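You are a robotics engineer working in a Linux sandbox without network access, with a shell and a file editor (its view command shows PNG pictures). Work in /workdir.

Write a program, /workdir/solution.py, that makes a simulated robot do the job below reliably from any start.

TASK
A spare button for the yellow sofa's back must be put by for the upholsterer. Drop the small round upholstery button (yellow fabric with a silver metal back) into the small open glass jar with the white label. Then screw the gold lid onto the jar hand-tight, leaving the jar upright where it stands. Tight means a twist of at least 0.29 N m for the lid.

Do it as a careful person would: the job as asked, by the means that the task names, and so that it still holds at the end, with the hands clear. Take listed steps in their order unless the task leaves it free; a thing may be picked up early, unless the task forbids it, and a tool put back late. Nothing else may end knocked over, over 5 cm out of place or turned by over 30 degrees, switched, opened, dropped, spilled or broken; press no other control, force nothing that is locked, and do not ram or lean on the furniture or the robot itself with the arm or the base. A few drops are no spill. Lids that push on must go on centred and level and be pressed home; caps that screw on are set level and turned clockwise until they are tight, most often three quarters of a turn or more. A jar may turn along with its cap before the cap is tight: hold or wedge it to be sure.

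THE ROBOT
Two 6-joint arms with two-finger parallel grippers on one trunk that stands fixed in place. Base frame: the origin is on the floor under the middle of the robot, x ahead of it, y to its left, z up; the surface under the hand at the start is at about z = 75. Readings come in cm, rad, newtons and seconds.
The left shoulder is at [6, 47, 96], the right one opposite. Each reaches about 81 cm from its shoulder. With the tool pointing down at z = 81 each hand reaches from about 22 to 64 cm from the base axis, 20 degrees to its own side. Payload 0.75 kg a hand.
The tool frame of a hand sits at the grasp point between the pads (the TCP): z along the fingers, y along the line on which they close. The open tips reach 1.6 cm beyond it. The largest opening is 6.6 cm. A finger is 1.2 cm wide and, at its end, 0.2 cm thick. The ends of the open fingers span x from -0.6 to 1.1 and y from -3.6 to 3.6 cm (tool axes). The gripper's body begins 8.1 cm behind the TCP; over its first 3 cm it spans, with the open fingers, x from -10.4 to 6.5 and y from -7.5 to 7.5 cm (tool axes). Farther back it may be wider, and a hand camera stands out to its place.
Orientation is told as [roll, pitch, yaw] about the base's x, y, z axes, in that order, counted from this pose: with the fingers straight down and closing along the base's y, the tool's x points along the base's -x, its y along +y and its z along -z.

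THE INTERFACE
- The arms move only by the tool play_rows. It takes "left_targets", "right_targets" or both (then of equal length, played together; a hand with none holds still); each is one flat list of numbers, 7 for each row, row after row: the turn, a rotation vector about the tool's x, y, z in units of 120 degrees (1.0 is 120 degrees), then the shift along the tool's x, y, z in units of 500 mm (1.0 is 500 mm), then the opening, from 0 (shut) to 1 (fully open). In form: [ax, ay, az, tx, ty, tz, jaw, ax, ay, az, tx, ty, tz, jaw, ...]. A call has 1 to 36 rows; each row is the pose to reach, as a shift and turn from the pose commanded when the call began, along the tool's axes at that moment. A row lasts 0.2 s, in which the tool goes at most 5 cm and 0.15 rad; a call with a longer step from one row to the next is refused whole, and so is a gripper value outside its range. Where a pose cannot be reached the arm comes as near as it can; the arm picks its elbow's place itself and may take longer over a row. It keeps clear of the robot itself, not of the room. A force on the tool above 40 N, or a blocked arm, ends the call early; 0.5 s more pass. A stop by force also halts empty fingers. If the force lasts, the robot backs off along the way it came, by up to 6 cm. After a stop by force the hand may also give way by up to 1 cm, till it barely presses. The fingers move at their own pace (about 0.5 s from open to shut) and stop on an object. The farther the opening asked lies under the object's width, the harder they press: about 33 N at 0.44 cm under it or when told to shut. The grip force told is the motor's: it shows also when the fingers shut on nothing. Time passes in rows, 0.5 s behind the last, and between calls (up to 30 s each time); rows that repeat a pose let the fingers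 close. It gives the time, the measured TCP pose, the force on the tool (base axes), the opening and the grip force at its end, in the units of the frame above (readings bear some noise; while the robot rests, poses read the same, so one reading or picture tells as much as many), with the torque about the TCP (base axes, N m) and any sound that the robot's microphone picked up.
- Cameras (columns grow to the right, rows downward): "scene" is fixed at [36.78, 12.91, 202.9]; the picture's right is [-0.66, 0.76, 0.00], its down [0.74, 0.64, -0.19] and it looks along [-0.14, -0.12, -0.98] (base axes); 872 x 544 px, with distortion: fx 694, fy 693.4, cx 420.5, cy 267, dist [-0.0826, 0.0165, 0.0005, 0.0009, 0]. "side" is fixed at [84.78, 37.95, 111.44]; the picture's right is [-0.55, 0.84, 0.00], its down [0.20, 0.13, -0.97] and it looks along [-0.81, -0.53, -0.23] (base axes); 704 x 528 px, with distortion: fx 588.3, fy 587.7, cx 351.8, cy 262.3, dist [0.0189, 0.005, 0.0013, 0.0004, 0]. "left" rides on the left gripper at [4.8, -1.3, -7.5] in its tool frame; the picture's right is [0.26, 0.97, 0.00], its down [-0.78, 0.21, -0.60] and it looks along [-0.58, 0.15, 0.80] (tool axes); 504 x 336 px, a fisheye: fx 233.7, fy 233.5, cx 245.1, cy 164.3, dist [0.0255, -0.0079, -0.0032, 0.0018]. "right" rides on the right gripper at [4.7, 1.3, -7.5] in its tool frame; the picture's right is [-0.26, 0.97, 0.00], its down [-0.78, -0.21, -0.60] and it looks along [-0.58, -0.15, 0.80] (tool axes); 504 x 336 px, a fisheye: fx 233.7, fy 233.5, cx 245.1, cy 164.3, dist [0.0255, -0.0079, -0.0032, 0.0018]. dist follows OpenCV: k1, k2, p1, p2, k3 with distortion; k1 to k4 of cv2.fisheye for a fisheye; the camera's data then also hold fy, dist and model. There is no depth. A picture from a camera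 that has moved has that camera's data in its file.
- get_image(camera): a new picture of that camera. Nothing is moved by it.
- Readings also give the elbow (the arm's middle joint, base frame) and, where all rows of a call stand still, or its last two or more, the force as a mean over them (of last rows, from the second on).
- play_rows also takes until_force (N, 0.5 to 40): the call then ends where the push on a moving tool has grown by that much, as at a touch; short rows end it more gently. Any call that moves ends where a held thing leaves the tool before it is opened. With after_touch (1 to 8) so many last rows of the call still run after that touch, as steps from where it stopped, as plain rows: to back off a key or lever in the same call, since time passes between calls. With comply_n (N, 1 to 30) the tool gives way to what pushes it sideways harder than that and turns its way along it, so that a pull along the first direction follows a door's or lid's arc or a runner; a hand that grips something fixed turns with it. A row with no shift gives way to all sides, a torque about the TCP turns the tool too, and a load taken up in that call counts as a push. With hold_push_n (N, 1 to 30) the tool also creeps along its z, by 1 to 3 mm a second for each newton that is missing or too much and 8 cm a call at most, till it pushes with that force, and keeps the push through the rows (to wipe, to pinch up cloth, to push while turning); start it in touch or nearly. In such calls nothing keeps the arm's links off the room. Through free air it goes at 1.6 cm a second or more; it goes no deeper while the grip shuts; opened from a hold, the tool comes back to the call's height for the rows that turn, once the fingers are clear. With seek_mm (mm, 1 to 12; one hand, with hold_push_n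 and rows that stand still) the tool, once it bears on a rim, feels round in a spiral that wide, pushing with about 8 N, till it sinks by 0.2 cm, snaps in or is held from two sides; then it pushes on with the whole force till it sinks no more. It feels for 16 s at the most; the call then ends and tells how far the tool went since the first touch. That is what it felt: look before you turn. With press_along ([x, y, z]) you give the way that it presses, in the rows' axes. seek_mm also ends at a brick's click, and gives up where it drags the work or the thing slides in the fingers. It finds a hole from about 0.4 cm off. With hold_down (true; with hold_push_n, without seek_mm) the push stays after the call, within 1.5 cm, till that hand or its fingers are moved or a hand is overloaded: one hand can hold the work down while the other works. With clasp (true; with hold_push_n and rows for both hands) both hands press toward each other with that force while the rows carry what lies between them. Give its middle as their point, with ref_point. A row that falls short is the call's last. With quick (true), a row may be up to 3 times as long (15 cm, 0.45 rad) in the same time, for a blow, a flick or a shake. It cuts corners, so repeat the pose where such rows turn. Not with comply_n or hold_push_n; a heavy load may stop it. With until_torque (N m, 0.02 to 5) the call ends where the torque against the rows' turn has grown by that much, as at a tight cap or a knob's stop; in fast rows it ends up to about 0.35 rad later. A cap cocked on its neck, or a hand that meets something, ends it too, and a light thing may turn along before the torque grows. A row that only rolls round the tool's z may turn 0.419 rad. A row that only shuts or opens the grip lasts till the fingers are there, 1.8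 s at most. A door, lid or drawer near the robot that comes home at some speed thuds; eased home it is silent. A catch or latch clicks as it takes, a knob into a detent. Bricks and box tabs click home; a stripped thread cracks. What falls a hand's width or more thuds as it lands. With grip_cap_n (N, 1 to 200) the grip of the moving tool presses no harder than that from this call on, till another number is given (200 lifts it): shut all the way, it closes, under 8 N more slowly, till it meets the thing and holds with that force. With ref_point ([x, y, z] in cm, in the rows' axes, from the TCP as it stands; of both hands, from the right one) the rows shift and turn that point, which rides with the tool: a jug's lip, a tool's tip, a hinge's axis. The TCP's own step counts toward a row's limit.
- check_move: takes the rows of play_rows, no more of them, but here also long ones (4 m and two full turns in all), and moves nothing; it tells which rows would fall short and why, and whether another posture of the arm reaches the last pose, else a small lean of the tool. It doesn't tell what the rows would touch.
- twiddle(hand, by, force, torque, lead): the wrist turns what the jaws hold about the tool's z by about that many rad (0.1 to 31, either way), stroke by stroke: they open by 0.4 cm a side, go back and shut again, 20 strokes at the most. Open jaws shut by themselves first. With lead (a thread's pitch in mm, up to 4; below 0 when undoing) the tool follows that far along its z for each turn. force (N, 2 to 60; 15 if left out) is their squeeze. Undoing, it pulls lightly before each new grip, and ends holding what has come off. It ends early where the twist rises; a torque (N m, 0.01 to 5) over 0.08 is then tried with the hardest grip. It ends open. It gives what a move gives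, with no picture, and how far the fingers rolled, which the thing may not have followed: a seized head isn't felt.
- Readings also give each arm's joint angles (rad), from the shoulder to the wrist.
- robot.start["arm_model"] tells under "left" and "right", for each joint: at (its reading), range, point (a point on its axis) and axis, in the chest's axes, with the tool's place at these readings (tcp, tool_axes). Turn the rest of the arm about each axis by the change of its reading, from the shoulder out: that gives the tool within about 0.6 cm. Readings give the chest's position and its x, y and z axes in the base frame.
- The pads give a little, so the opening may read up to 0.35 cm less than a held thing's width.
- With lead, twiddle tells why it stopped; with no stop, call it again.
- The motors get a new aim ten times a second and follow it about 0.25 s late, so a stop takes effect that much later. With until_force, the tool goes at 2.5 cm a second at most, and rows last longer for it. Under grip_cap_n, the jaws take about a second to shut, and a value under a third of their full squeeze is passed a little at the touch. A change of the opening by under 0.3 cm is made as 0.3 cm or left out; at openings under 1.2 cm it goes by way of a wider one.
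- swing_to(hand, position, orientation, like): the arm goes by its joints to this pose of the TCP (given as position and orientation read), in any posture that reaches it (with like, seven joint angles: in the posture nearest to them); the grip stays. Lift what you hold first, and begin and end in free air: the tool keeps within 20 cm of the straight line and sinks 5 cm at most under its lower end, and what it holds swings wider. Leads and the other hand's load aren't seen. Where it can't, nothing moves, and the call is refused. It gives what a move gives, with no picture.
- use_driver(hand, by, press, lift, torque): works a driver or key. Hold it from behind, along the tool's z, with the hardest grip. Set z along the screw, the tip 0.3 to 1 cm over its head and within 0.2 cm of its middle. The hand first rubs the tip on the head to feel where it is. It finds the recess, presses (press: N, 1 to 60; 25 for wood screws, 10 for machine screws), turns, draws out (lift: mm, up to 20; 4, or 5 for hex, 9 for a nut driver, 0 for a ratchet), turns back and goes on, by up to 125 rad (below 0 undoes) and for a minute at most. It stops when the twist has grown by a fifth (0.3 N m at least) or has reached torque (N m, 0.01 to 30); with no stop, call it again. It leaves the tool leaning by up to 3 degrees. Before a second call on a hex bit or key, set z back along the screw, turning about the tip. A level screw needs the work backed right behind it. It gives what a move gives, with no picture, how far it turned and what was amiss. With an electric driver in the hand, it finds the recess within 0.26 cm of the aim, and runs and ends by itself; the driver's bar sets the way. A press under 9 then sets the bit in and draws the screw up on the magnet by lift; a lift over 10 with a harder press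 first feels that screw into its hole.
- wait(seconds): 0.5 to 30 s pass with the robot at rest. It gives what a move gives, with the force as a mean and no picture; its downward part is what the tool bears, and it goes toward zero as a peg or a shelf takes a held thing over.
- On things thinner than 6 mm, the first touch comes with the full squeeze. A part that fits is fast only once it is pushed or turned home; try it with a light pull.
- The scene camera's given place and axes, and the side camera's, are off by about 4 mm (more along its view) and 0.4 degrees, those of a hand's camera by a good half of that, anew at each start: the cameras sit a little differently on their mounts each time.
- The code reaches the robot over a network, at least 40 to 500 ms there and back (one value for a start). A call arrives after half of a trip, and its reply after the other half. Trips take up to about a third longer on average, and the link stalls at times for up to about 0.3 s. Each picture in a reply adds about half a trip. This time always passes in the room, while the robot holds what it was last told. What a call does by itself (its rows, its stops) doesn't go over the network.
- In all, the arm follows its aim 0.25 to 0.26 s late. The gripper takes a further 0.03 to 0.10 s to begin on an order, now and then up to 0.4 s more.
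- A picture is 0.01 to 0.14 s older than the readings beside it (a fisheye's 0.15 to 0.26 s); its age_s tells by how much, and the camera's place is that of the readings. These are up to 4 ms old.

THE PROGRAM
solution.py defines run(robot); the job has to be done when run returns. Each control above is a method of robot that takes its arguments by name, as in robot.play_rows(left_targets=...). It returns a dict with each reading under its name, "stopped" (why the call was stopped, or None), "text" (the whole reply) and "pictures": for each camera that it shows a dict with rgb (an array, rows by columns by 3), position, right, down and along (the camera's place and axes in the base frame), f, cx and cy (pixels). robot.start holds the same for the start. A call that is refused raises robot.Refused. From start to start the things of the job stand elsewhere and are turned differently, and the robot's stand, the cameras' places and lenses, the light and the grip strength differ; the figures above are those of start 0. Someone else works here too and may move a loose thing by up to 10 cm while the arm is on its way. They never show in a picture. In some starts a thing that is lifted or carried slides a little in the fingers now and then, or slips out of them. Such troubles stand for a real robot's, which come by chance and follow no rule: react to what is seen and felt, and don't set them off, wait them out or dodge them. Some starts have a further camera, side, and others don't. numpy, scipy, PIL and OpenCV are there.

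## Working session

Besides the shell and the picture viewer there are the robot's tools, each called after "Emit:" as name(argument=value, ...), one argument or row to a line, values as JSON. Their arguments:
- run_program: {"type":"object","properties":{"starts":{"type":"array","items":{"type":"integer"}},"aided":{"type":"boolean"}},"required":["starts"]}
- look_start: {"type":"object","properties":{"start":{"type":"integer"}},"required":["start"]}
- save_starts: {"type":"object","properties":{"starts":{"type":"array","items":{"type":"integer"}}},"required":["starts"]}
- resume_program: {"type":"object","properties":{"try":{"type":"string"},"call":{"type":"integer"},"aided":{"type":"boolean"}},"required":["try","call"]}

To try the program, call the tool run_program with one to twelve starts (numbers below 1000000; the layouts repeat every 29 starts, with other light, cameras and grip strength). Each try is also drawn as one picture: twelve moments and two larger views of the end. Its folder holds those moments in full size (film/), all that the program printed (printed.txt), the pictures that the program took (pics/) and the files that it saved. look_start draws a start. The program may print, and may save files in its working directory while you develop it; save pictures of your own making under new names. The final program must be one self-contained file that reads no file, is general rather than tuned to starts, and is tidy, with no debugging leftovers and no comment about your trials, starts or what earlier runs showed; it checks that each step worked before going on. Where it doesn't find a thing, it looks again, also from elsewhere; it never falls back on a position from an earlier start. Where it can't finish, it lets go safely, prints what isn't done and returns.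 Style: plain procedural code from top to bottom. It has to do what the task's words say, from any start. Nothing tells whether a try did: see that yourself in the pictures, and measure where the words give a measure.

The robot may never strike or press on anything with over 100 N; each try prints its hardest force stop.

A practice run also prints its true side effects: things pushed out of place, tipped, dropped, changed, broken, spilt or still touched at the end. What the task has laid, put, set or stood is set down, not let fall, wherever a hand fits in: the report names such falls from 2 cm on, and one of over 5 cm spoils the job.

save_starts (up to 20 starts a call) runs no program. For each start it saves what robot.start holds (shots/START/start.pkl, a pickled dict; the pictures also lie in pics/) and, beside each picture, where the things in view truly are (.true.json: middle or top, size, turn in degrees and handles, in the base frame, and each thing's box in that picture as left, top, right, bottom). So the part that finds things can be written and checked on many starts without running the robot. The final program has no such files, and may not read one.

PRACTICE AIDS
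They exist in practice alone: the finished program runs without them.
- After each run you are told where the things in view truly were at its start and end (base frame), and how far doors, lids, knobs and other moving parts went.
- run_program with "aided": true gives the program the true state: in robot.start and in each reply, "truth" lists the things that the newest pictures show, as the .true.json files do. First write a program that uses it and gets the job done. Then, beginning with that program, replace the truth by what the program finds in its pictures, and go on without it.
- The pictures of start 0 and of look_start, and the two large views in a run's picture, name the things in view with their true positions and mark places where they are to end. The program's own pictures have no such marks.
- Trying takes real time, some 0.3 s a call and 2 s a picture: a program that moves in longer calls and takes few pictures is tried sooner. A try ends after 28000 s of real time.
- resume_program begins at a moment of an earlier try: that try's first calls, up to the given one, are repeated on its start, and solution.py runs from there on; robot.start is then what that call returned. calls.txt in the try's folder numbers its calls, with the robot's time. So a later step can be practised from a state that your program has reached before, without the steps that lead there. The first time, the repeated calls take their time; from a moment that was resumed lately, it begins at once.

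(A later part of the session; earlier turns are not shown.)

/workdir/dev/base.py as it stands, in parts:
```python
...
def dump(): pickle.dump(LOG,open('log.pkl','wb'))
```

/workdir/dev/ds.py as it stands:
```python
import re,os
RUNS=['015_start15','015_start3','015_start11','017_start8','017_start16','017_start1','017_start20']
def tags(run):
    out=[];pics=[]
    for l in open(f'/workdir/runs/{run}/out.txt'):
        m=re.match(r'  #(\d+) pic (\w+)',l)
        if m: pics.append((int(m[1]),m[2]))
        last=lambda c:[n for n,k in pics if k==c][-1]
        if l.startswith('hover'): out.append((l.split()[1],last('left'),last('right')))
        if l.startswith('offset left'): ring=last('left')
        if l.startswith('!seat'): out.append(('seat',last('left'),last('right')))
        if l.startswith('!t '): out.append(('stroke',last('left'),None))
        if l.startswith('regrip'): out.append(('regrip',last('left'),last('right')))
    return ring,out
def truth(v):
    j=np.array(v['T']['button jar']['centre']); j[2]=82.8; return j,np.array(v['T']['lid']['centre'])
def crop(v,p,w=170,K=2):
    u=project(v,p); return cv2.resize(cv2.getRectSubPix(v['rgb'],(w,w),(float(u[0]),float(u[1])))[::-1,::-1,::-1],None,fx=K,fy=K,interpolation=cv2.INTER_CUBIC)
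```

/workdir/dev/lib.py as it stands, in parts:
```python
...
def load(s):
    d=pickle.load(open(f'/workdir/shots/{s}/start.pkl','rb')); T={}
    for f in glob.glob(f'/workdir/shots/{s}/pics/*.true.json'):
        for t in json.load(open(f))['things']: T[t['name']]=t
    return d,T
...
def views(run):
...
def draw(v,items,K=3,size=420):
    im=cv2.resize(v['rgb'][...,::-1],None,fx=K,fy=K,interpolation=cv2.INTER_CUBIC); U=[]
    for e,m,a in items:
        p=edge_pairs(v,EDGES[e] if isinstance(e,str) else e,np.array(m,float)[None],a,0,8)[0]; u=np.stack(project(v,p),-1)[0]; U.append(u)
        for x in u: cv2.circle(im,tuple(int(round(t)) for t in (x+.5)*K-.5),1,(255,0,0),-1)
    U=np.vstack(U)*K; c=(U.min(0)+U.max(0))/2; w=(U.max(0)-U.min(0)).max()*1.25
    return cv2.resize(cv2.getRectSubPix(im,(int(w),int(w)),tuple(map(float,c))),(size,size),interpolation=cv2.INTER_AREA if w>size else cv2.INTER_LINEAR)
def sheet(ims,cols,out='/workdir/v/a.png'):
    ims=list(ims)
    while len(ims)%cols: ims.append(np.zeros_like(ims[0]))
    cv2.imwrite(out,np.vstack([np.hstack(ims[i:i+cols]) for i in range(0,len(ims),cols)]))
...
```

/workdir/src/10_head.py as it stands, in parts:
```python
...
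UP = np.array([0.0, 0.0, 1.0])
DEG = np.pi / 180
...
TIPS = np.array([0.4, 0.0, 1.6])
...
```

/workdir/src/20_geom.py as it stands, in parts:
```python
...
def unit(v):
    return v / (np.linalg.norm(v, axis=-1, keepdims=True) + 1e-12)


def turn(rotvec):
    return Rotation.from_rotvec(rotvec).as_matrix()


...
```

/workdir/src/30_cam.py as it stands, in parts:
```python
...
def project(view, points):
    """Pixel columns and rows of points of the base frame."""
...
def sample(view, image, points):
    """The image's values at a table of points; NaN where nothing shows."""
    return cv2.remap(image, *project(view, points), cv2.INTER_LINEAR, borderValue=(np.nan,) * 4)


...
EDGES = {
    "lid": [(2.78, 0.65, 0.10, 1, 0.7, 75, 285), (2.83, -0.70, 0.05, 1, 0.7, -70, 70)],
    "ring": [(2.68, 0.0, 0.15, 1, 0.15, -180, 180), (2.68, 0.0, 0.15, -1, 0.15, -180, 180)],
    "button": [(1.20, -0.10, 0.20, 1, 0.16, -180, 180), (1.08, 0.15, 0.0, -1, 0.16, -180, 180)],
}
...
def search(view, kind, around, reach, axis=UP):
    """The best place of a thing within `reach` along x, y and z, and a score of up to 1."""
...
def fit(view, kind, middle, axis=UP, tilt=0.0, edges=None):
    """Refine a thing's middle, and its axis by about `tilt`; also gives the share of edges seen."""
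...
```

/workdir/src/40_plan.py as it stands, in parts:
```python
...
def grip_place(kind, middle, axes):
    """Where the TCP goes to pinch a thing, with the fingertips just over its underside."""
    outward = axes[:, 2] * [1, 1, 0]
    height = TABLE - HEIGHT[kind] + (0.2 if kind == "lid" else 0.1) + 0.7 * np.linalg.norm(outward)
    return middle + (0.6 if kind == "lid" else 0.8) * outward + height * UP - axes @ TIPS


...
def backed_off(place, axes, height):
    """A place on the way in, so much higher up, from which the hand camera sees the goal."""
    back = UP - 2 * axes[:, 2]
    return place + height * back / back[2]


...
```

View /workdir/v/a.png

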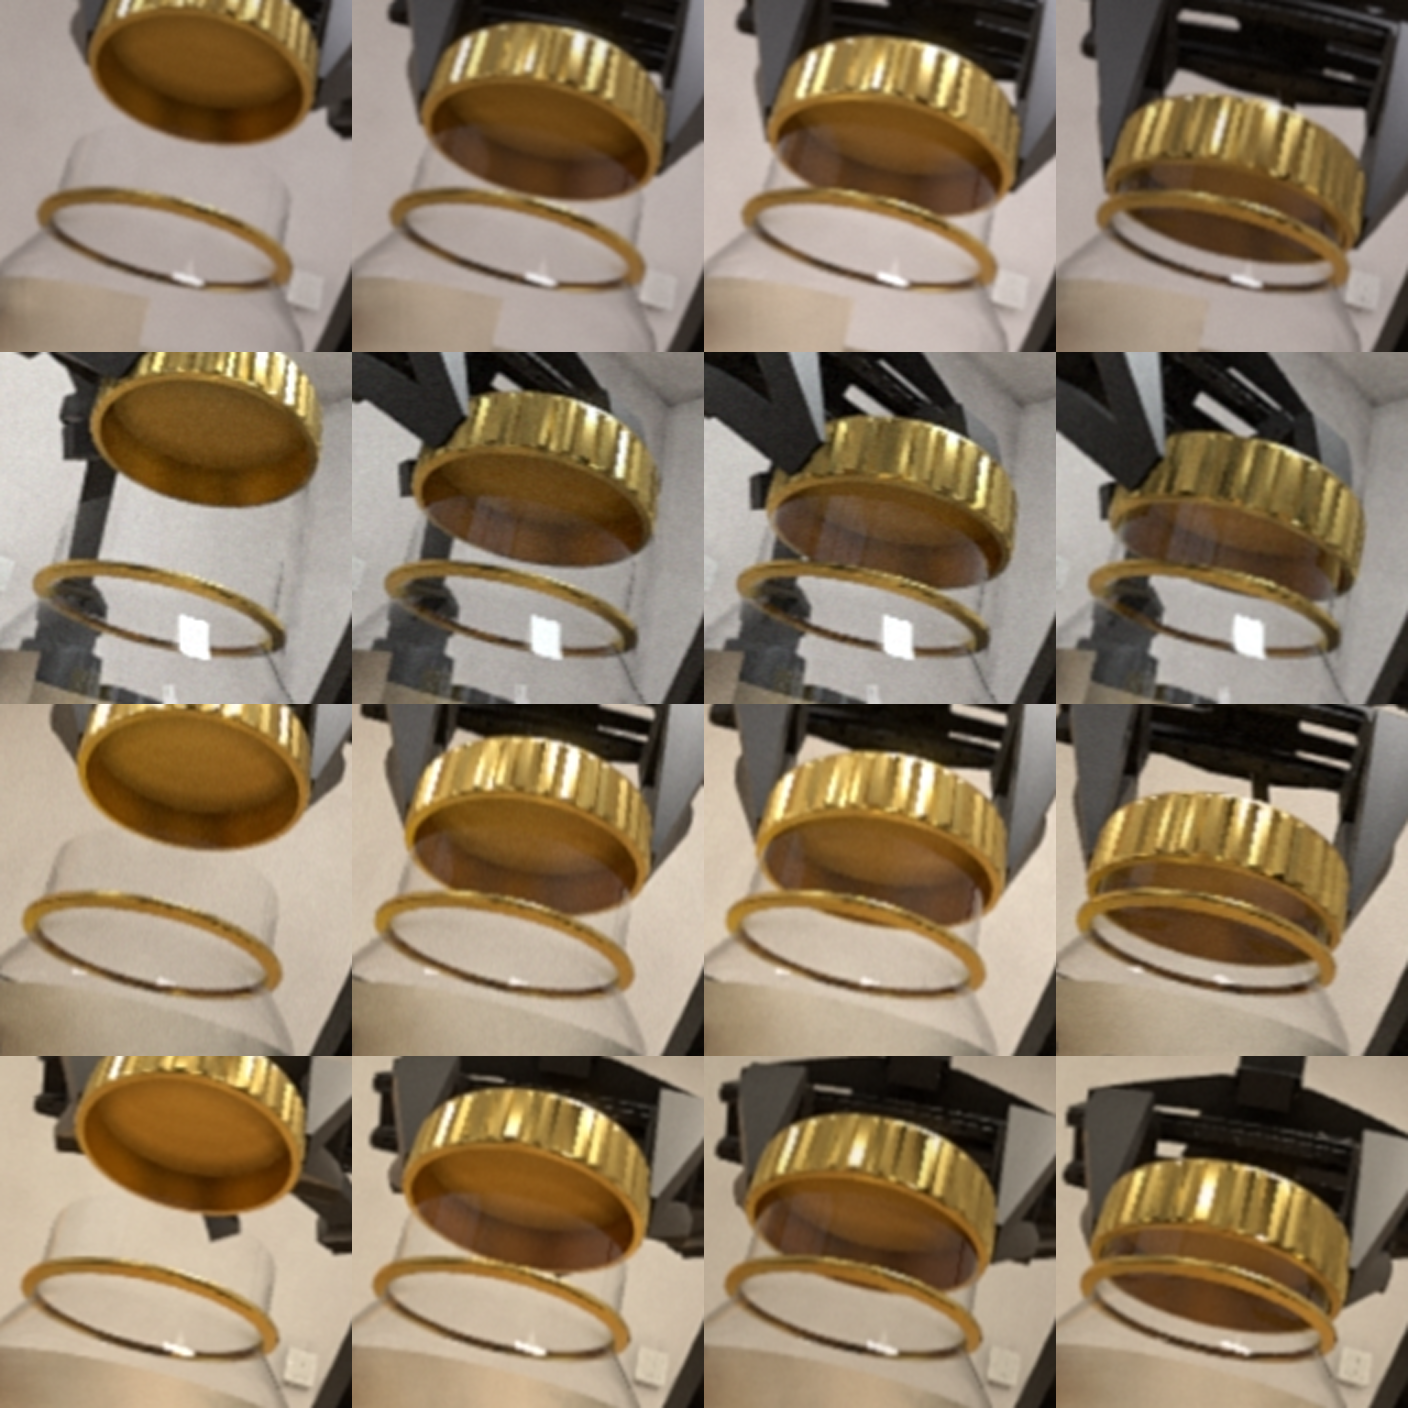

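```bash
cd /workdir && cat > dev/sub.py <<'E'
# edges: radius, height, half (radial), half (axial), sign, first, last
SH={"ring":[(2.68,0,.15,.1,1,-180,180),(2.68,0,.15,.1,-1,-180,180)],
    "rim":[(2.83,0.75,0,0,1,75,285),(2.62,0.75,0,0,-1,-100,100),(2.80,-0.70,0.05,0.05,1,-55,55)]}
def outline(view,edges,middle,axis,spacing=4):
    toward=view['place']-middle; front=unit(toward-(toward@axis)*axis); side=np.cross(axis,front)
    P=[];N=[];K=[];A=[]
    for k,(r,h,hr,hz,sign,a,b) in enumerate(edges):
        ang=np.arange(a+spacing/2,b,spacing)[:,None]*DEG
        spoke=front*np.cos(ang)+side*np.sin(ang); hoop=middle+h*axis+r*spoke
        n=sign*unit(np.cross(hoop-view['place'],np.cross(axis,spoke)))*np.sign(toward@axis)
        P.append(hoop+np.hypot(hr*(n*spoke).sum(1),hz*(n@axis))[:,None]*n);N.append(n);K+= [k]*len(n);A+=list(ang[:,0]/DEG)
    return np.vstack(P),np.vstack(N),np.array(K),np.array(A)
GAMMA=1.0
def refine(view,edges,middle,axis,tilt=0.05,wins=(0.15,0.12,0.1,0.08,0.06,0.05,0.05,0.05,0.05,0.05)):
    rgb=cv2.GaussianBlur((view['rgb'].astype(np.float32)/255)**GAMMA*255,(0,0),0.5)
    t=np.linspace(-.3,.3,41); a0=axis
    for win in wins:
        P,N,K,A=outline(view,edges,middle,axis)
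        a,b=(sample(view,rgb,P[:,None]+(t+g)[:,None]*N[:,None]) for g in(-.04,.04))
        g=np.nan_to_num(np.linalg.norm(a-b,axis=-1))+1e-3
        w=g**4*np.exp(-.5*(t/win)**2); off=w@t/w.sum(1); st=(w*g).sum(1)/w.sum(1)
        W=np.tanh(st/25)**2/(1+(off/(0.5*win))**2)
        J=np.c_[N,np.cross(P-middle,N)]
        prior=np.diag([0,0,0,1,1,1])*(0.1/tilt)**2
        d=np.linalg.solve(J.T*W@J+prior,J.T*W@off+prior@np.r_[0,0,0,np.cross(axis,a0)])
        middle=middle+d[:3]; axis=turn(d[3:])@axis
    refine.last=(K,A,off,W,P)
    return middle,axis,W.mean()
E
cat > t26.py <<'E'
exec(open('dev/lib.py').read()); exec(open('dev/ds.py').read()); exec(open('dev/sub.py').read())
R={'ring':[],'rim':[]}
for run in RUNS:
    V=views(run); n,tg=tags(run); v=V[n]; v['hidden'][:]=False
    at,ax=v['tcp']; out=unit(ax[:,2]*[1,1,0]); B=np.array([out,np.cross(UP,out),UP])
    m,sc=search(v,'ring',at+ax@TIPS+3.2*UP+0.8*out,(1.5,1.5,1)); m0,a0,seen=fit(v,'ring',m,UP,0.05)
    m,a,w=refine(v,SH['ring'],m0,a0); R['ring'].append(refine.last)
    print(run,'ring',B@(m-m0),(B@a0)[:2]/DEG,(B@a)[:2]/DEG,'%.2f'%w)
    for t,l,r in tg[:6]:
        v=V[l]; v['hidden'][:]=False; j,L=truth(v)
        lm,lsc=search(v,'lid',m+L-j,1.0,-UP); lm,la,ls=fit(v,'lid',lm,-UP,0.03)
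        l2,a2,w=refine(v,SH['rim'],lm,la); 
        if t in('5.0','4.0'): R['rim'].append(refine.last)
        m2,_,w2=refine(v,SH['ring'],m,a)
        print('  ',t,'old',B@(lm-m-L+j),'new',B@(l2-m-L+j),(B@-a2)[:2]/DEG,v['T']['lid']['tilt'],'%.2f'%w,'ring',B@(m2-m))
for k,rs in R.items():
    K,A=rs[0][:2]; off=np.array([r[2] for r in rs]); W=np.array([r[3] for r in rs])
    for e in set(K): print(k,e,' '.join('%d:%.3f'%(c,(off*W)[:,s].sum()/W[:,s].sum()) for c in range(0,181,30) for s in [(K==e)&(abs(abs((A+180)%360-180)-c)<15)] if s.any()))
E
python3 t26.py
```

```text
015_start15 ring [-0.04 -0.   -0.  ] [ 0.1  -0.24] [-0.33 -0.06] 0.66
   6.5 old [1.75 0.27 0.96] new [1.35 0.19 0.6 ] [-8.71 -0.15] 1 0.41 ring [ 0.01 -0.02  0.  ]
   5.0 old [1.88 0.3  0.9 ] new [1.53 0.21 0.64] [-8.82 -0.73] 1 0.38 ring [ 0.01 -0.01  0.01]
   4.0 old [-0.28  0.01  0.06] new [-0.07  0.03  0.1 ] [0.22 0.47] 1 0.69 ring [ 0.02 -0.02  0.01]
   3.2 old [-0.14  0.1   0.  ] new [-0.04 -0.    0.04] [-0.38  0.44] 1 0.71 ring [ 0.04 -0.02  0.02]
   2.6 old [-0.02  0.06  0.11] new [0.12 0.   0.13] [2.85 0.36] 1 0.49 ring [ 0.04 -0.02  0.02]
   seat old [ 0.03 -0.05  0.02] new [-0.11 -0.03  0.03] [ 0.41 -0.81] 0 0.50 ring [ 0.12 -0.07  0.01]
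015_start3 ring [-0.16 -0.01 -0.05] [-0.22 -0.19] [-0.62 -0.59] 0.59
   6.5 old [ 0.62 -0.16  0.61] new [-0.04 -0.14  0.11] [0.34 1.6 ] 1 0.54 ring [-0.02 -0.04  0.02]
   5.0 old [1.98 0.07 0.98] new [1.52 0.08 0.63] [-9.38  0.16] 1 0.39 ring [-0.02 -0.06  0.01]
   4.0 old [ 0.69 -0.17  0.54] new [ 0.2  -0.14  0.26] [1.38 2.27] 1 0.52 ring [-0.02 -0.06  0.01]
   3.2 old [ 0.68 -0.21  0.4 ] new [ 0.09 -0.17  0.11] [0.31 1.27] 1 0.59 ring [-0.01 -0.05  0.01]
   2.6 old [ 0.98 -0.24  0.54] new [ 0.33 -0.15  0.25] [3.12 4.53] 1 0.43 ring [-0.01 -0.05  0.01]
   seat old [ 1.08 -0.16  0.54] new [ 0.12 -0.    0.13] [-2.37 -1.94] 3 0.52 ring [ 0.02 -0.04  0.01]
015_start11 ring [-0.03 -0.01 -0.01] [-0.49 -0.21] [-0.7  -0.06] 0.67
   6.5 old [1.22 0.22 0.67] new [0.91 0.14 0.36] [-10.73   1.17] 2 0.43 ring [-0.02  0.   -0.05]
   5.0 old [1.79 0.12 0.78] new [1.49 0.04 0.56] [-9.12  1.93] 3 0.42 ring [-0.03  0.   -0.05]
   4.0 old [ 0.11 -0.06  0.  ] new [-0.09 -0.07 -0.04] [-0.91  2.32] 3 0.73 ring [-0.03  0.01 -0.05]
   3.2 old [ 0.26 -0.    0.17] new [-0.07 -0.05  0.01] [-0.19  1.86] 2 0.60 ring [-0.02  0.01 -0.04]
   2.6 old [ 0.06 -0.06  0.01] new [-0.09 -0.07 -0.01] [-0.46  2.37] 3 0.68 ring [-0.02  0.   -0.04]
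   seat old [-0.01 -0.    0.04] new [-0.03 -0.03  0.06] [-0.35  1.13] 1 0.57 ring [ 0.04  0.04 -0.  ]
017_start8 ring [0.04 0.01 0.02] [-0.22 -0.25] [-0.28 -0.41] 0.67
   6.5 old [1.66 0.09 0.93] new [1.24 0.06 0.56] [-9.53 -1.29] 1 0.34 ring [0.04 0.02 0.01]
   5.0 old [-0.13 -0.04  0.17] new [-0.14 -0.02  0.02] [ 0.75 -1.01] 1 0.56 ring [0.04 0.02 0.02]
   4.0 old [-0.28 -0.1   0.07] new [-0.14 -0.08  0.1 ] [ 0.16 -0.68] 1 0.73 ring [0.04 0.02 0.01]
   3.2 old [-0.27  0.03 -0.02] new [-0.08  0.06  0.05] [ 0.15 -0.72] 1 0.72 ring [0.04 0.05 0.05]
   2.6 old [-0.23 -0.04  0.09] new [-0.12 -0.01  0.09] [ 0.53 -1.11] 1 0.68 ring [0.06 0.04 0.05]
   seat old [-0.12 -0.13  0.1 ] new [-0.03 -0.07  0.1 ] [ 0.69 -1.16] 1 0.56 ring [ 0.07 -0.05  0.04]
017_start16 ring [0.03 0.   0.01] [ 0.  -0.1] [ 0.05 -0.31] 0.52
   6.5 old [1.55 0.23 0.9 ] new [0.99 0.12 0.43] [-11.1   -0.46] 1 0.42 ring [0.07 0.   0.02]
   5.0 old [0.03 0.06 0.32] new [-0.26  0.02  0.06] [2.02 0.39] 1 0.54 ring [ 0.07 -0.01  0.02]
   4.0 old [-0.04  0.01  0.28] new [-0.22 -0.02  0.07] [0.39 0.83] 1 0.73 ring [ 0.05 -0.01  0.02]
   3.2 old [-0.15  0.04  0.18] new [-0.27 -0.02  0.06] [0.35 0.69] 1 0.71 ring [ 0.1  -0.    0.02]
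   2.6 old [0.04 0.02 0.15] new [-0.01  0.03  0.07] [4.57 1.27] 1 0.43 ring [ 0.08 -0.02  0.01]
   seat old [-0.03  0.02  0.15] new [-0.05  0.06  0.1 ] [0.8  0.52] 1 0.59 ring [ 0.07 -0.01 -0.01]
017_start1 ring [-0.08 -0.   -0.03] [-0.34 -0.54] [-0.67 -0.74] 0.73
   6.5 old [0.22 0.04 0.48] new [ 0.03 -0.04  0.15] [ 0.54 -0.47] 1 0.61 ring [0.   0.   0.01]
   5.0 old [ 0.12 -0.01  0.3 ] new [-0.07 -0.08  0.08] [0.6  0.03] 1 0.56 ring [-0.    0.01  0.01]
   4.0 old [ 0.4  -0.06  0.38] new [-0.02 -0.05  0.11] [-0.89  0.12] 1 0.68 ring [0.   0.01 0.01]
   3.2 old [0.25 0.05 0.2 ] new [-0.01  0.03  0.06] [-0.92 -0.26] 0 0.64 ring [0.   0.01 0.  ]
   2.6 old [ 0.33 -0.04  0.33] new [ 0.1  -0.01  0.1 ] [-0.02  0.62] 0 0.62 ring [-0.01  0.01 -0.  ]
   seat old [0.35 0.04 0.19] new [0.15 0.03 0.11] [-0.06  0.04] 0 0.56 ring [0.13 0.03 0.  ]
017_start20 ring [-0.08 -0.03 -0.02] [-0.42 -0.18] [-0.77 -0.02] 0.70
   6.5 old [1.65 0.13 0.92] new [1.33 0.09 0.61] [-9.21 -0.64] 1 0.43 ring [-0.04 -0.01  0.  ]
   5.0 old [-0.31 -0.06  0.08] new [-0.09 -0.02  0.13] [ 0.8  -0.71] 1 0.64 ring [-0.03 -0.01  0.  ]
   4.0 old [-0.24 -0.02  0.07] new [-0.01  0.01  0.11] [ 0.8  -0.95] 1 0.65 ring [-0.04 -0.    0.  ]
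   3.2 old [-0.06 -0.09  0.09] new [-0.08 -0.04  0.09] [ 0.11 -0.37] 1 0.77 ring [-0.02  0.    0.01]
   2.6 old [0.03 0.08 0.17] new [0.05 0.02 0.14] [ 4.7  -1.07] 1 0.48 ring [-0.01  0.    0.01]
   seat old [-0.01  0.06  0.05] new [-0.1   0.09  0.07] [-0.33 -1.13] 0 0.52 ring [-0.01  0.02  0.02]
ring 0 0:0.008 30:0.014 60:0.015 90:0.016 120:0.002 150:0.005 180:0.012
ring 1 0:0.017 30:0.016 60:0.015 90:0.017 120:0.012 150:0.002 180:-0.001
rim 0 90:0.005 120:-0.005 150:-0.001 180:0.002
rim 1 0:-0.004 30:-0.008 60:-0.004 90:-0.024
rim 2 0:-0.010 30:-0.013 60:-0.013
```

```bash
cd /workdir && cat >> dev/sub.py <<'E'
def best_refine(view,edges,middle,axis,tilt=0.05,steps=(-.9,-.6,-.3,0,.3,.6,.9)):
    ray=unit(middle-view['place'])
    r=max((refine(view,edges,middle+s*ray,axis,tilt) for s in steps),key=lambda r:r[2]); refine(view,edges,r[0],r[1],tilt,(0.05,)); return r
def draw2(v,Ps,K=6,size=700,flip=True):
    im=cv2.resize(v['rgb'][...,::-1],None,fx=K,fy=K,interpolation=cv2.INTER_CUBIC)
    U=np.stack(project(v,np.vstack(Ps)),-1)
    for x in U: cv2.circle(im,tuple(int(round(t)) for t in (x+.5)*K-.5),1,(255,0,0),-1)
    U=U*K; c=(U.min(0)+U.max(0))/2; w=(U.max(0)-U.min(0)).max()*1.15
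    im=cv2.resize(cv2.getRectSubPix(im,(int(w),int(w)),tuple(map(float,c))),(size,size),interpolation=cv2.INTER_AREA)
    return im[::-1,::-1] if flip else im
E
cat > t27.py <<'E'
exec(open('dev/lib.py').read()); exec(open('dev/ds.py').read()); exec(open('dev/sub.py').read())
EDGES['lid']=[(2.83,0.75,0,1,0.7,75,285),(2.80,-0.70,0.05,1,0.7,-55,55)]
ims=[]
for run in RUNS:
    V=views(run); n,tg=tags(run); v=V[n]; v['hidden'][:]=False
    at,ax=v['tcp']; out=unit(ax[:,2]*[1,1,0]); B=np.array([out,np.cross(UP,out),UP])
    m,sc=search(v,'ring',at+ax@TIPS+3.2*UP+0.8*out,(1.5,1.5,1))
    m,a,w=best_refine(v,SH['ring'],m,UP); Pr=refine.last[4]
    print(run,'ring',(B@a)[:2]/DEG,'%.2f'%w,'s',B@(m-at-ax@TIPS),v['rd']['left_grip_width'],v['rd']['left_gripper_force'])
    for t,l,r in tg[:6]:
        v=V[l]; v['hidden'][:]=False; j,L=truth(v)
        lm,lsc=search(v,'lid',m+L-j,1.5,-UP)
        l2,a2,w=best_refine(v,SH['rim'],lm,-UP); 
        print('  ',t,B@(lm-m-L+j),'new',B@(l2-m-L+j),(B@-a2)[:2]/DEG,v['T']['lid']['tilt'],'%.2f'%w)
        if t=='4.0' and run in('017_start16','015_start3'): ims.append(draw2(v,[Pr,refine.last[4]]))
sheet(ims,2)
E
python3 t27.py
```

```text
015_start15 ring [-0.23  0.02] 0.68 s [ 0.61 -0.15  3.28] 6.5 29.6
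   6.5 [1.46 0.35 0.75] new [0.7  0.17 0.41] [-2.9  -0.85] 1 0.40
   5.0 [ 1.58 -0.13  0.75] new [ 0.38 -0.09  0.31] [-1.18  2.63] 1 0.45
   4.0 [-1.21 -0.29 -0.5 ] new [-0.19  0.02  0.07] [0.5  0.49] 1 0.55
   3.2 [0.24 0.06 0.75] new [0.09 0.03 0.16] [1.24 0.48] 1 0.57
   2.6 [-1.27 -0.05 -0.75] new [-0.11 -0.01 -0.  ] [1.33 1.62] 1 0.60
   seat [ 0.79 -0.07 -0.25] new [-0.49 -0.25 -0.69] [-0.23 -0.61] 0 0.48
015_start3 ring [ 0.05 -0.64] 0.58 s [ 1.09 -0.12  3.  ] 6.32 33.2
   6.5 [1.77 0.35 1.5 ] new [0.41 0.16 0.37] [-4.03 -1.07] 1 0.37
   5.0 [ 0.35 -0.35  0.  ] new [ 0.09 -0.09  0.23] [-2.95  2.51] 1 0.38
   4.0 [0.53 0.18 1.  ] new [-0.53 -0.02 -0.06] [-0.21  1.21] 1 0.65
   3.2 [1.24 0.17 1.  ] new [-0.45 -0.09 -0.06] [-0.02  0.77] 1 0.65
   2.6 [0.   0.35 0.25] new [-0.52  0.2  -0.03] [ 2.04 -0.79] 1 0.33
   seat [-0.18 -0.53  0.  ] new [-0.33 -0.06  0.03] [-1.92 -0.66] 3 0.39
015_start11 ring [-0.53 -0.04] 0.70 s [0.8  0.17 3.27] 6.5 31.3
   6.5 [1.58 0.13 0.5 ] new [1.17 0.2  0.7 ] [-6.68  0.78] 2 0.40
   5.0 [ 0.54  0.13 -0.25] new [0.02 0.   0.05] [-0.7  0.3] 3 0.49
   4.0 [-0.85 -0.31  0.25] new [-1.69 -0.26 -0.49] [6.48 2.72] 3 0.37
   3.2 [ 1.21 -0.29  0.25] new [ 2.24 -0.12  0.73] [-0.78  1.16] 2 0.25
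   2.6 [-0.79 -0.07 -0.75] new [-0.15 -0.07 -0.03] [-0.29  2.14] 3 0.66
   seat [ 0.36  0.43 -0.25] new [ 0.26  0.25 -0.42] [ 0.26 -0.96] 1 0.45
017_start8 ring [-0.14 -0.4 ] 0.69 s [1.05 0.21 3.07] 6.5 30.2
   6.5 [ 0.54 -0.13  0.25] new [-0.25 -0.06 -0.02] [-0.45 -0.83] 1 0.63
   5.0 [1.16 0.53 0.75] new [-0.02  0.06  0.12] [ 0.87 -1.56] 1 0.50
   4.0 [-1.52 -0.1  -0.25] new [-0.9  -0.05 -0.15] [ 2.13 -2.26] 1 0.44
   3.2 [-0.97 -0.23  0.25] new [-1.64 -0.19 -0.35] [5.58 2.55] 1 0.37
   2.6 [-1.46 -0.34 -0.75] new [-0.2  -0.03  0.06] [ 0.47 -1.21] 1 0.68
   seat [-1.22 -0.29 -0.75] new [-1.04 -0.21 -0.8 ] [-1.24 -0.43] 1 0.45
017_start16 ring [-0.1  -0.09] 0.55 s [ 0.73 -0.29  3.05] 6.49 31.6
   6.5 [ 1.8  -0.    0.75] new [1.52 0.1  0.83] [-4.86  0.21] 1 0.26
   5.0 [-0.07 -0.35  0.5 ] new [-0.78 -0.15 -0.24] [-0.27  2.38] 1 0.52
   4.0 [ 1.94 -0.21  0.5 ] new [2.45 0.01 0.98] [-6.05  2.32] 1 0.29
   3.2 [0.62 0.41 0.75] new [-0.32 -0.    0.06] [0.3 0.8] 1 0.70
   2.6 [-1.04  0.21 -0.25] new [-0.83  0.07 -0.13] [ 0.65 -0.62] 1 0.49
   seat [-0.35  0.07 -0.25] new [-0.89 -0.01 -0.52] [3.59 0.87] 1 0.42
017_start1 ring [-0.69 -0.71] 0.73 s [ 0.58 -0.26  3.19] 6.5 22.0
   6.5 [1.7  0.59 1.  ] new [1.42 0.38 1.03] [-1.46 -4.41] 1 0.34
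   5.0 [ 1.15 -0.56  0.25] new [ 0.23 -0.22  0.21] [-0.43  2.98] 1 0.39
   4.0 [0.35 0.05 0.75] new [ 0.01 -0.05  0.13] [-0.57  0.14] 1 0.65
   3.2 [-1.4  -0.19 -0.75] new [-0.23 -0.03  0.02] [0.54 0.5 ] 0 0.51
   2.6 [1.75 0.24 0.25] new [2.55 0.24 0.68] [-4.56 -0.3 ] 0 0.19
   seat [0.3  0.4  0.25] new [-0.18  0.16  0.02] [-0.04 -1.67] 0 0.44
017_start20 ring [-0.56 -0.07] 0.71 s [ 0.94 -0.09  3.15] 6.48 30.3
   6.5 [ 1.56 -0.27  0.5 ] new [1.62 0.   0.94] [-5.61  0.82] 1 0.41
   5.0 [1.2  0.44 0.25] new [0.79 0.22 0.43] [-3.27 -3.25] 1 0.38
   4.0 [-0.67 -0.61 -0.  ] new [-0.78 -0.25 -0.22] [0.46 1.36] 1 0.47
   3.2 [ 0.28 -0.21  0.75] new [-0.06 -0.06  0.13] [ 1.06 -0.47] 1 0.69
   2.6 [ 1.52 -0.02  0.25] new [ 0.91 -0.05  0.17] [ 0.6  -0.99] 1 0.28
   seat [-1.48 -0.23 -0.75] new [-0.87 -0.1  -0.56] [2.95 0.37] 0 0.41
```

View /workdir/v/a.png

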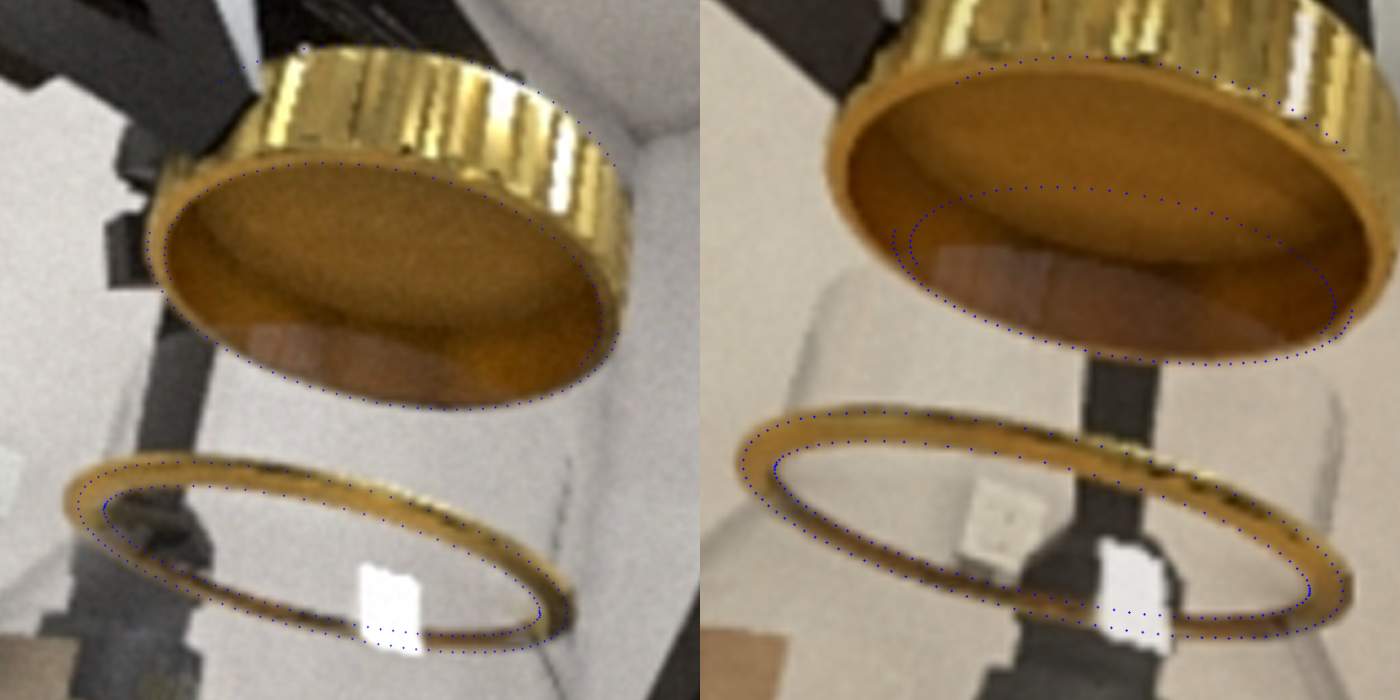

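```bash
cd /workdir && cat > t28.py <<'E'
exec(open('dev/lib.py').read()); exec(open('dev/ds.py').read()); exec(open('dev/sub.py').read())
import os
if not os.path.exists('v/hold.pkl'):
    D=[]
    for run in RUNS:
        V=views(run); n,tg=tags(run); D.append((run,V[n],[(t,V[l],V.get(r)) for t,l,r in tg]))
    pickle.dump(D,open('v/hold.pkl','wb'))
D=pickle.load(open('v/hold.pkl','rb'))
EDGES['rim']=[(2.83,0.75,0,1,0.7,75,285),(2.62,0.75,0,1,0.7,-100,100),(2.80,-0.70,0.04,1,0.7,-55,55)]
SH['ring']=[(2.68,0,.165,.11,1,-180,180),(2.68,0,.165,.11,-1,-180,180)]
SH['rim']=[(2.83,0.75,0,0,1,75,285),(2.635,0.75,0,0,-1,-110,110),(2.80,-0.70,0.04,0.04,1,-55,55)]
rng=np.random.default_rng(1); E=[]
for run,v,rest in D:
    v['hidden'][:]=False
    at,ax=v['tcp']; out=unit(ax[:,2]*[1,1,0]); B=np.array([out,np.cross(UP,out),UP])
    m,sc=search(v,'ring',at+ax@TIPS+3.2*UP+0.8*out,(1.5,1.5,1)); m,a,_=fit(v,'ring',m,UP,.03)
    m,a,w=refine(v,SH['ring'],m,a)
    print(run,'ring',(B@a)[:2]/DEG,'%.2f'%w,'s',B@(m-at-ax@TIPS),v['rd']['left_grip_width'],v['rd']['left_gripper_force'])
    for t,v,_ in rest[:6]:
        v['hidden'][:]=False; j,L=truth(v)
        lm,la,ls=fit(v,'rim',m+L-j+rng.normal(size=3)*.3,-UP,0.02)
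        l2,a2,w=refine(v,SH['rim'],lm,la); 
        print('  ',t,B@(lm-m-L+j),'%.2f new'%ls,B@(l2-m-L+j),(B@-a2)[:2]/DEG,v['T']['lid']['tilt'],'%.2f'%w)
E
python3 t28.py
```

```text
015_start15 ring [-0.33 -0.06] 0.76 s [ 0.53 -0.16  3.26] 6.5 29.6
   6.5 [-0.4  -0.04 -0.09] 0.85 new [-0.16 -0.    0.  ] [2.12 0.31] 1 0.52
   5.0 [-0.42 -0.06 -0.06] 0.92 new [-0.11 -0.02  0.06] [-0.12  0.06] 1 0.65
   4.0 [-0.43  0.01 -0.05] 0.91 new [-0.09  0.03  0.08] [-0.16  0.42] 1 0.73
   3.2 [-0.31 -0.01 -0.06] 0.94 new [-0.03  0.01  0.04] [-0.47  0.53] 1 0.74
   2.6 [-0.3   0.01 -0.03] 0.84 new [-0.   -0.01  0.04] [1.33 1.16] 1 0.62
   seat [0.24 0.18 0.11] 0.73 new [-0.08  0.02  0.04] [ 0.46 -1.37] 0 0.47
015_start3 ring [-0.54 -0.38] 0.66 s [ 0.67 -0.07  2.89] 6.32 33.2
   6.5 [-0.08 -0.14  0.21] 0.92 new [-0.16 -0.14  0.02] [-0.24  1.45] 1 0.64
   5.0 [-0.01 -0.08  0.32] 0.91 new [-0.11 -0.09  0.11] [-0.06  1.32] 1 0.64
   4.0 [ 0.05 -0.09  0.21] 0.93 new [-0.12 -0.08  0.05] [-0.3   1.37] 1 0.67
   3.2 [-0.07 -0.12  0.09] 0.95 new [-0.08 -0.15  0.03] [-0.26  1.04] 1 0.67
   2.6 [-0.13 -0.08  0.07] 0.81 new [-0.02 -0.08  0.09] [1.65 2.54] 1 0.50
   seat [-0.26 -0.01 -0.02] 0.67 new [-0.03  0.01  0.06] [-2.89 -2.04] 3 0.53
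015_start11 ring [-0.7  -0.15] 0.80 s [0.72 0.16 3.24] 6.5 31.3
   6.5 [-0.37 -0.06 -0.07] 0.81 new [-0.39 -0.04 -0.14] [1.03 1.52] 2 0.53
   5.0 [-0.35 -0.09 -0.08] 0.94 new [-0.2  -0.06 -0.02] [1.4  1.34] 3 0.55
   4.0 [-0.32 -0.06 -0.09] 0.88 new [-0.1  -0.05 -0.03] [-0.35  1.65] 3 0.59
   3.2 [-0.1  -0.02  0.05] 0.80 new [-0.08 -0.04  0.04] [2.91 0.56] 2 0.41
   2.6 [-0.35 -0.03 -0.12] 0.81 new [-0.19 -0.05 -0.02] [0.24 0.9 ] 3 0.51
   seat [0.1  0.15 0.13] 0.73 new [-0.06  0.03  0.09] [0.68 0.12] 1 0.46
017_start8 ring [-0.37 -0.34] 0.75 s [0.96 0.2  3.04] 6.5 30.2
   6.5 [-0.28 -0.06  0.12] 1.00 new [-0.27 -0.04  0.02] [ 1.68 -1.02] 1 0.47
   5.0 [-0.36 -0.08 -0.06] 0.95 new [-0.15 -0.02 -0.02] [ 0.02 -1.32] 1 0.73
   4.0 [-0.44 -0.1  -0.05] 0.95 new [-0.15 -0.07  0.08] [-0.18 -0.74] 1 0.78
   3.2 [-0.35  0.04 -0.08] 0.95 new [-0.08  0.07  0.03] [-0.15 -0.8 ] 1 0.76
   2.6 [-0.59 -0.12 -0.13] 0.86 new [-0.14 -0.01  0.08] [ 0.25 -1.26] 1 0.71
   seat [-0.72 -0.17 -0.07] 0.84 new [-0.39 -0.07  0.02] [ 1.15 -1.42] 1 0.45
017_start16 ring [-0.23 -0.21] 0.63 s [ 0.61 -0.3   3.02] 6.49 31.6
   6.5 [-0.35 -0.03  0.06] 0.96 new [-0.27 -0.02  0.04] [3.11 0.8 ] 1 0.50
   5.0 [-0.28  0.02  0.05] 0.96 new [-0.15  0.03  0.04] [-0.05  0.8 ] 1 0.68
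   4.0 [-0.42 -0.03 -0.  ] 0.98 new [-0.19 -0.01  0.07] [0.04 0.87] 1 0.78
   3.2 [-0.32  0.01  0.07] 0.95 new [-0.22 -0.    0.07] [0.09 0.76] 1 0.75
   2.6 [-0.38 -0.    0.01] 0.84 new [-0.16  0.03  0.06] [0.13 1.12] 1 0.75
   seat [-0.62  0.01  0.01] 0.72 new [-0.11  0.1   0.1 ] [ 1.01 -0.12] 1 0.48
017_start1 ring [-0.62 -0.61] 0.82 s [ 0.6  -0.26  3.2 ] 6.5 22.0
   6.5 [-0.07 -0.07  0.23] 0.95 new [-0.04 -0.07  0.12] [0.84 0.97] 1 0.58
   5.0 [-0.18 -0.1   0.12] 0.93 new [-0.19 -0.12  0.02] [0.38 1.15] 1 0.56
   4.0 [ 0.06 -0.03  0.22] 0.91 new [-0.07 -0.06  0.09] [-1.05  0.29] 1 0.65
   3.2 [-0.11  0.01  0.09] 0.86 new [-0.05  0.02  0.05] [-0.86  0.  ] 0 0.59
   2.6 [-0.35 -0.07 -0.08] 0.71 new [-0.04 -0.02  0.03] [-0.75  0.54] 0 0.57
   seat [-0.12  0.13 -0.19] 0.65 new [ 0.07  0.16 -0.16] [-7.4  -0.97] 0 0.35
017_start20 ring [-0.67 -0.11] 0.79 s [ 0.86 -0.1   3.13] 6.48 30.3
   6.5 [-0.42 -0.1   0.  ] 0.95 new [-0.21 -0.04  0.05] [ 2.12 -0.87] 1 0.55
   5.0 [-0.36 -0.07  0.07] 0.96 new [-0.12 -0.03  0.12] [ 1.12 -1.07] 1 0.60
   4.0 [-0.43 -0.03 -0.05] 0.93 new [-0.11  0.01  0.06] [ 0.6  -1.48] 1 0.60
   3.2 [-0.11 -0.06  0.1 ] 0.91 new [-0.1  -0.05  0.08] [ 0.15 -0.51] 1 0.77
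   2.6 [-0.81  0.01 -2.06] 0.83 new [-0.94 -0.   -2.04] [-0.09 -0.  ] 1 0.50
   seat [-0.85 -0.07 -0.1 ] 0.75 new [-0.8  -0.12 -0.12] [-0.49  0.16] 0 0.44
```

```bash
cd /workdir && cat > t29.py <<'E'
exec(open('dev/lib.py').read()); exec(open('dev/ds.py').read()); exec(open('dev/sub.py').read())
D=pickle.load(open('v/hold.pkl','rb')); ims=[]
for run,_,rest in D:
    print(run)
    for k,(t,_,v) in enumerate([r for r in rest if r[0] in('6.5','3.2','seat','regrip')][:6]):
        at,ax=v['tcp']; off=grip_place('lid',np.zeros(3),ax); j,L=truth(v)
        g=at-(backed_off(off,ax,2.5) if t=='regrip' else off)
        out=unit(ax[:,2]*[1,1,0]); B=np.array([out,np.cross(UP,out),UP])
        m,a,seen=fit(v,'lid',g,UP,0.03)
        print('  ',t,B@(m-g),'vs truth',B@(m-L),(B@a)[:2]/DEG,'%.2f'%seen)
        if k in(0,3) : ims.append(draw(v,[('lid',m,a)],size=330))
sheet(ims[:12],4)
E
python3 t29.py
```

```text
015_start15
   6.5 [-0.03 -0.32  0.07] vs truth [-0.92 -0.68 -0.06] [-4.2   1.93] 0.49
   3.2 [ 0.04 -0.37 -0.11] vs truth [-0.79 -0.73 -0.26] [-0.42  1.54] 0.38
   seat [-0.58 -0.12  0.13] vs truth [-1.34 -0.47 -0.04] [-3.12  2.03] 0.59
   regrip [-0.44  0.04  0.29] vs truth [-1.47 -0.53  0.14] [-3.93  0.75] 0.61
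   regrip [-0.41 -0.13  0.26] vs truth [-1.33 -0.58 -0.01] [-4.49  0.56] 0.66
   regrip [-0.23  0.1   0.16] vs truth [-1.24 -0.45 -0.06] [-3.94  1.09] 0.80
015_start3
   6.5 [0.08 0.02 0.01] vs truth [ 0.97  1.33 -0.1 ] [-2.31 -0.93] 0.78
   3.2 [-0.06 -0.01  0.04] vs truth [ 0.8  1.3 -0.1] [-0.57 -2.17] 0.72
   seat [-0.16 -0.01  0.16] vs truth [0.64 1.21 0.01] [2.83 1.04] 0.66
   6.5 [0.18 0.04 0.01] vs truth [ 1.1   1.44 -0.1 ] [ 2.36 -0.55] 0.62
   3.2 [-0.01 -0.    0.06] vs truth [ 0.84  1.27 -0.07] [ 3.14 -0.09] 0.78
   seat [-0.41 -0.01 -0.48] vs truth [ 0.43  1.17 -0.64] [-0.11 -0.54] 0.48
015_start11
   6.5 [ 0.34  0.1  -0.15] vs truth [ 0.88 -0.51 -0.25] [1.64 1.83] 0.39
   3.2 [ 0.55  0.06 -0.41] vs truth [ 1.   -0.5  -0.49] [-2.43  0.27] 0.53
   seat [ 0.03  0.21 -0.22] vs truth [ 0.48 -0.38 -0.25] [-8.3  -0.96] 0.75
   regrip [-0.25  0.21 -0.17] vs truth [ 0.3  -0.5   0.01] [-4.08 -0.5 ] 0.74
   regrip [-0.27  0.18 -0.13] vs truth [ 0.37 -0.51 -0.12] [-4.2  -0.26] 0.72
   regrip [-0.28  0.09 -0.15] vs truth [ 0.34 -0.49 -0.01] [-2.04  0.19] 0.75
017_start8
   6.5 [0.15 0.16 0.18] vs truth [-0.6  -0.89  0.03] [-0.33  1.54] 0.70
   3.2 [ 0.21  0.18 -0.04] vs truth [-0.56 -0.96 -0.29] [ 1.56 -8.93] 0.53
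   seat [ 0.35  0.05 -1.04] vs truth [-0.39 -1.02 -1.2 ] [ 5.03 -1.08] 0.52
   regrip [-0.2   0.33  0.2 ] vs truth [-1.17 -0.81 -0.17] [-2.56 -5.84] 0.53
   regrip [-0.32  0.17 -0.02] vs truth [-0.95 -0.88 -0.21] [-4.88 -2.98] 0.59
   regrip [ 0.61 -0.09 -0.68] vs truth [-0.28 -1.06 -1.07] [ 4.46 -0.85] 0.44
017_start16
   6.5 [ 0.18 -0.21 -0.13] vs truth [ 0.61  0.37 -0.21] [-0.85 -5.05] 0.71
   3.2 [ 0.09 -0.27 -0.02] vs truth [ 0.56  0.31 -0.12] [-0.68 -4.03] 0.71
   seat [-0.45 -0.21  0.07] vs truth [ 0.03  0.38 -0.04] [-6.55 -0.76] 0.60
   regrip [-0.25  0.02  0.26] vs truth [-0.02  0.4  -0.1 ] [-5.57  0.04] 0.91
   regrip [-0.2  -0.13  0.01] vs truth [-0.01  0.41 -0.05] [-5.07  0.51] 0.85
   regrip [-0.18 -0.29 -0.11] vs truth [ 0.03  0.45 -0.  ] [-4.12  0.21] 0.84
017_start1
   6.5 [ 0.02 -0.11  0.06] vs truth [ 0.38 -1.3  -0.2 ] [ 1.43 -2.78] 0.74
   3.2 [ 0.1  -0.12  0.02] vs truth [ 0.48 -1.34 -0.31] [-2.79 -4.46] 0.78
   seat [-0.29 -0.06  0.12] vs truth [ 0.06 -1.19 -0.2 ] [-8.3  -0.89] 0.78
   regrip [-0.52 -0.15 -0.24] vs truth [ 0.03 -1.29 -0.11] [-3.31  0.56] 0.89
   regrip [-0.4  -0.09 -0.27] vs truth [ 0.15 -1.23 -0.2 ] [-4.39 -0.66] 0.90
   regrip [-0.43 -0.13 -0.45] vs truth [ 0.09 -1.24 -0.16] [-2.6   0.34] 0.92
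017_start20
   6.5 [ 0.52 -0.11 -0.2 ] vs truth [ 0.72 -0.3  -0.38] [-7.46  0.62] 0.52
   3.2 [ 0.5  -0.14 -0.29] vs truth [ 0.7  -0.29 -0.47] [-3.34 -0.92] 0.55
   seat [-0.22 -0.11 -0.11] vs truth [-0.03 -0.29 -0.32] [-6.58 -0.13] 0.67
   regrip [-0.27  0.09 -0.13] vs truth [-0.17 -0.22 -0.03] [-4.71 -1.42] 0.75
   regrip [-0.24  0.21 -0.27] vs truth [-0.03 -0.14 -0.18] [-5.31  2.59] 0.80
   regrip [-0.13  0.22 -0.17] vs truth [-0.03 -0.28 -0.15] [-4.72 -2.61] 0.71
```

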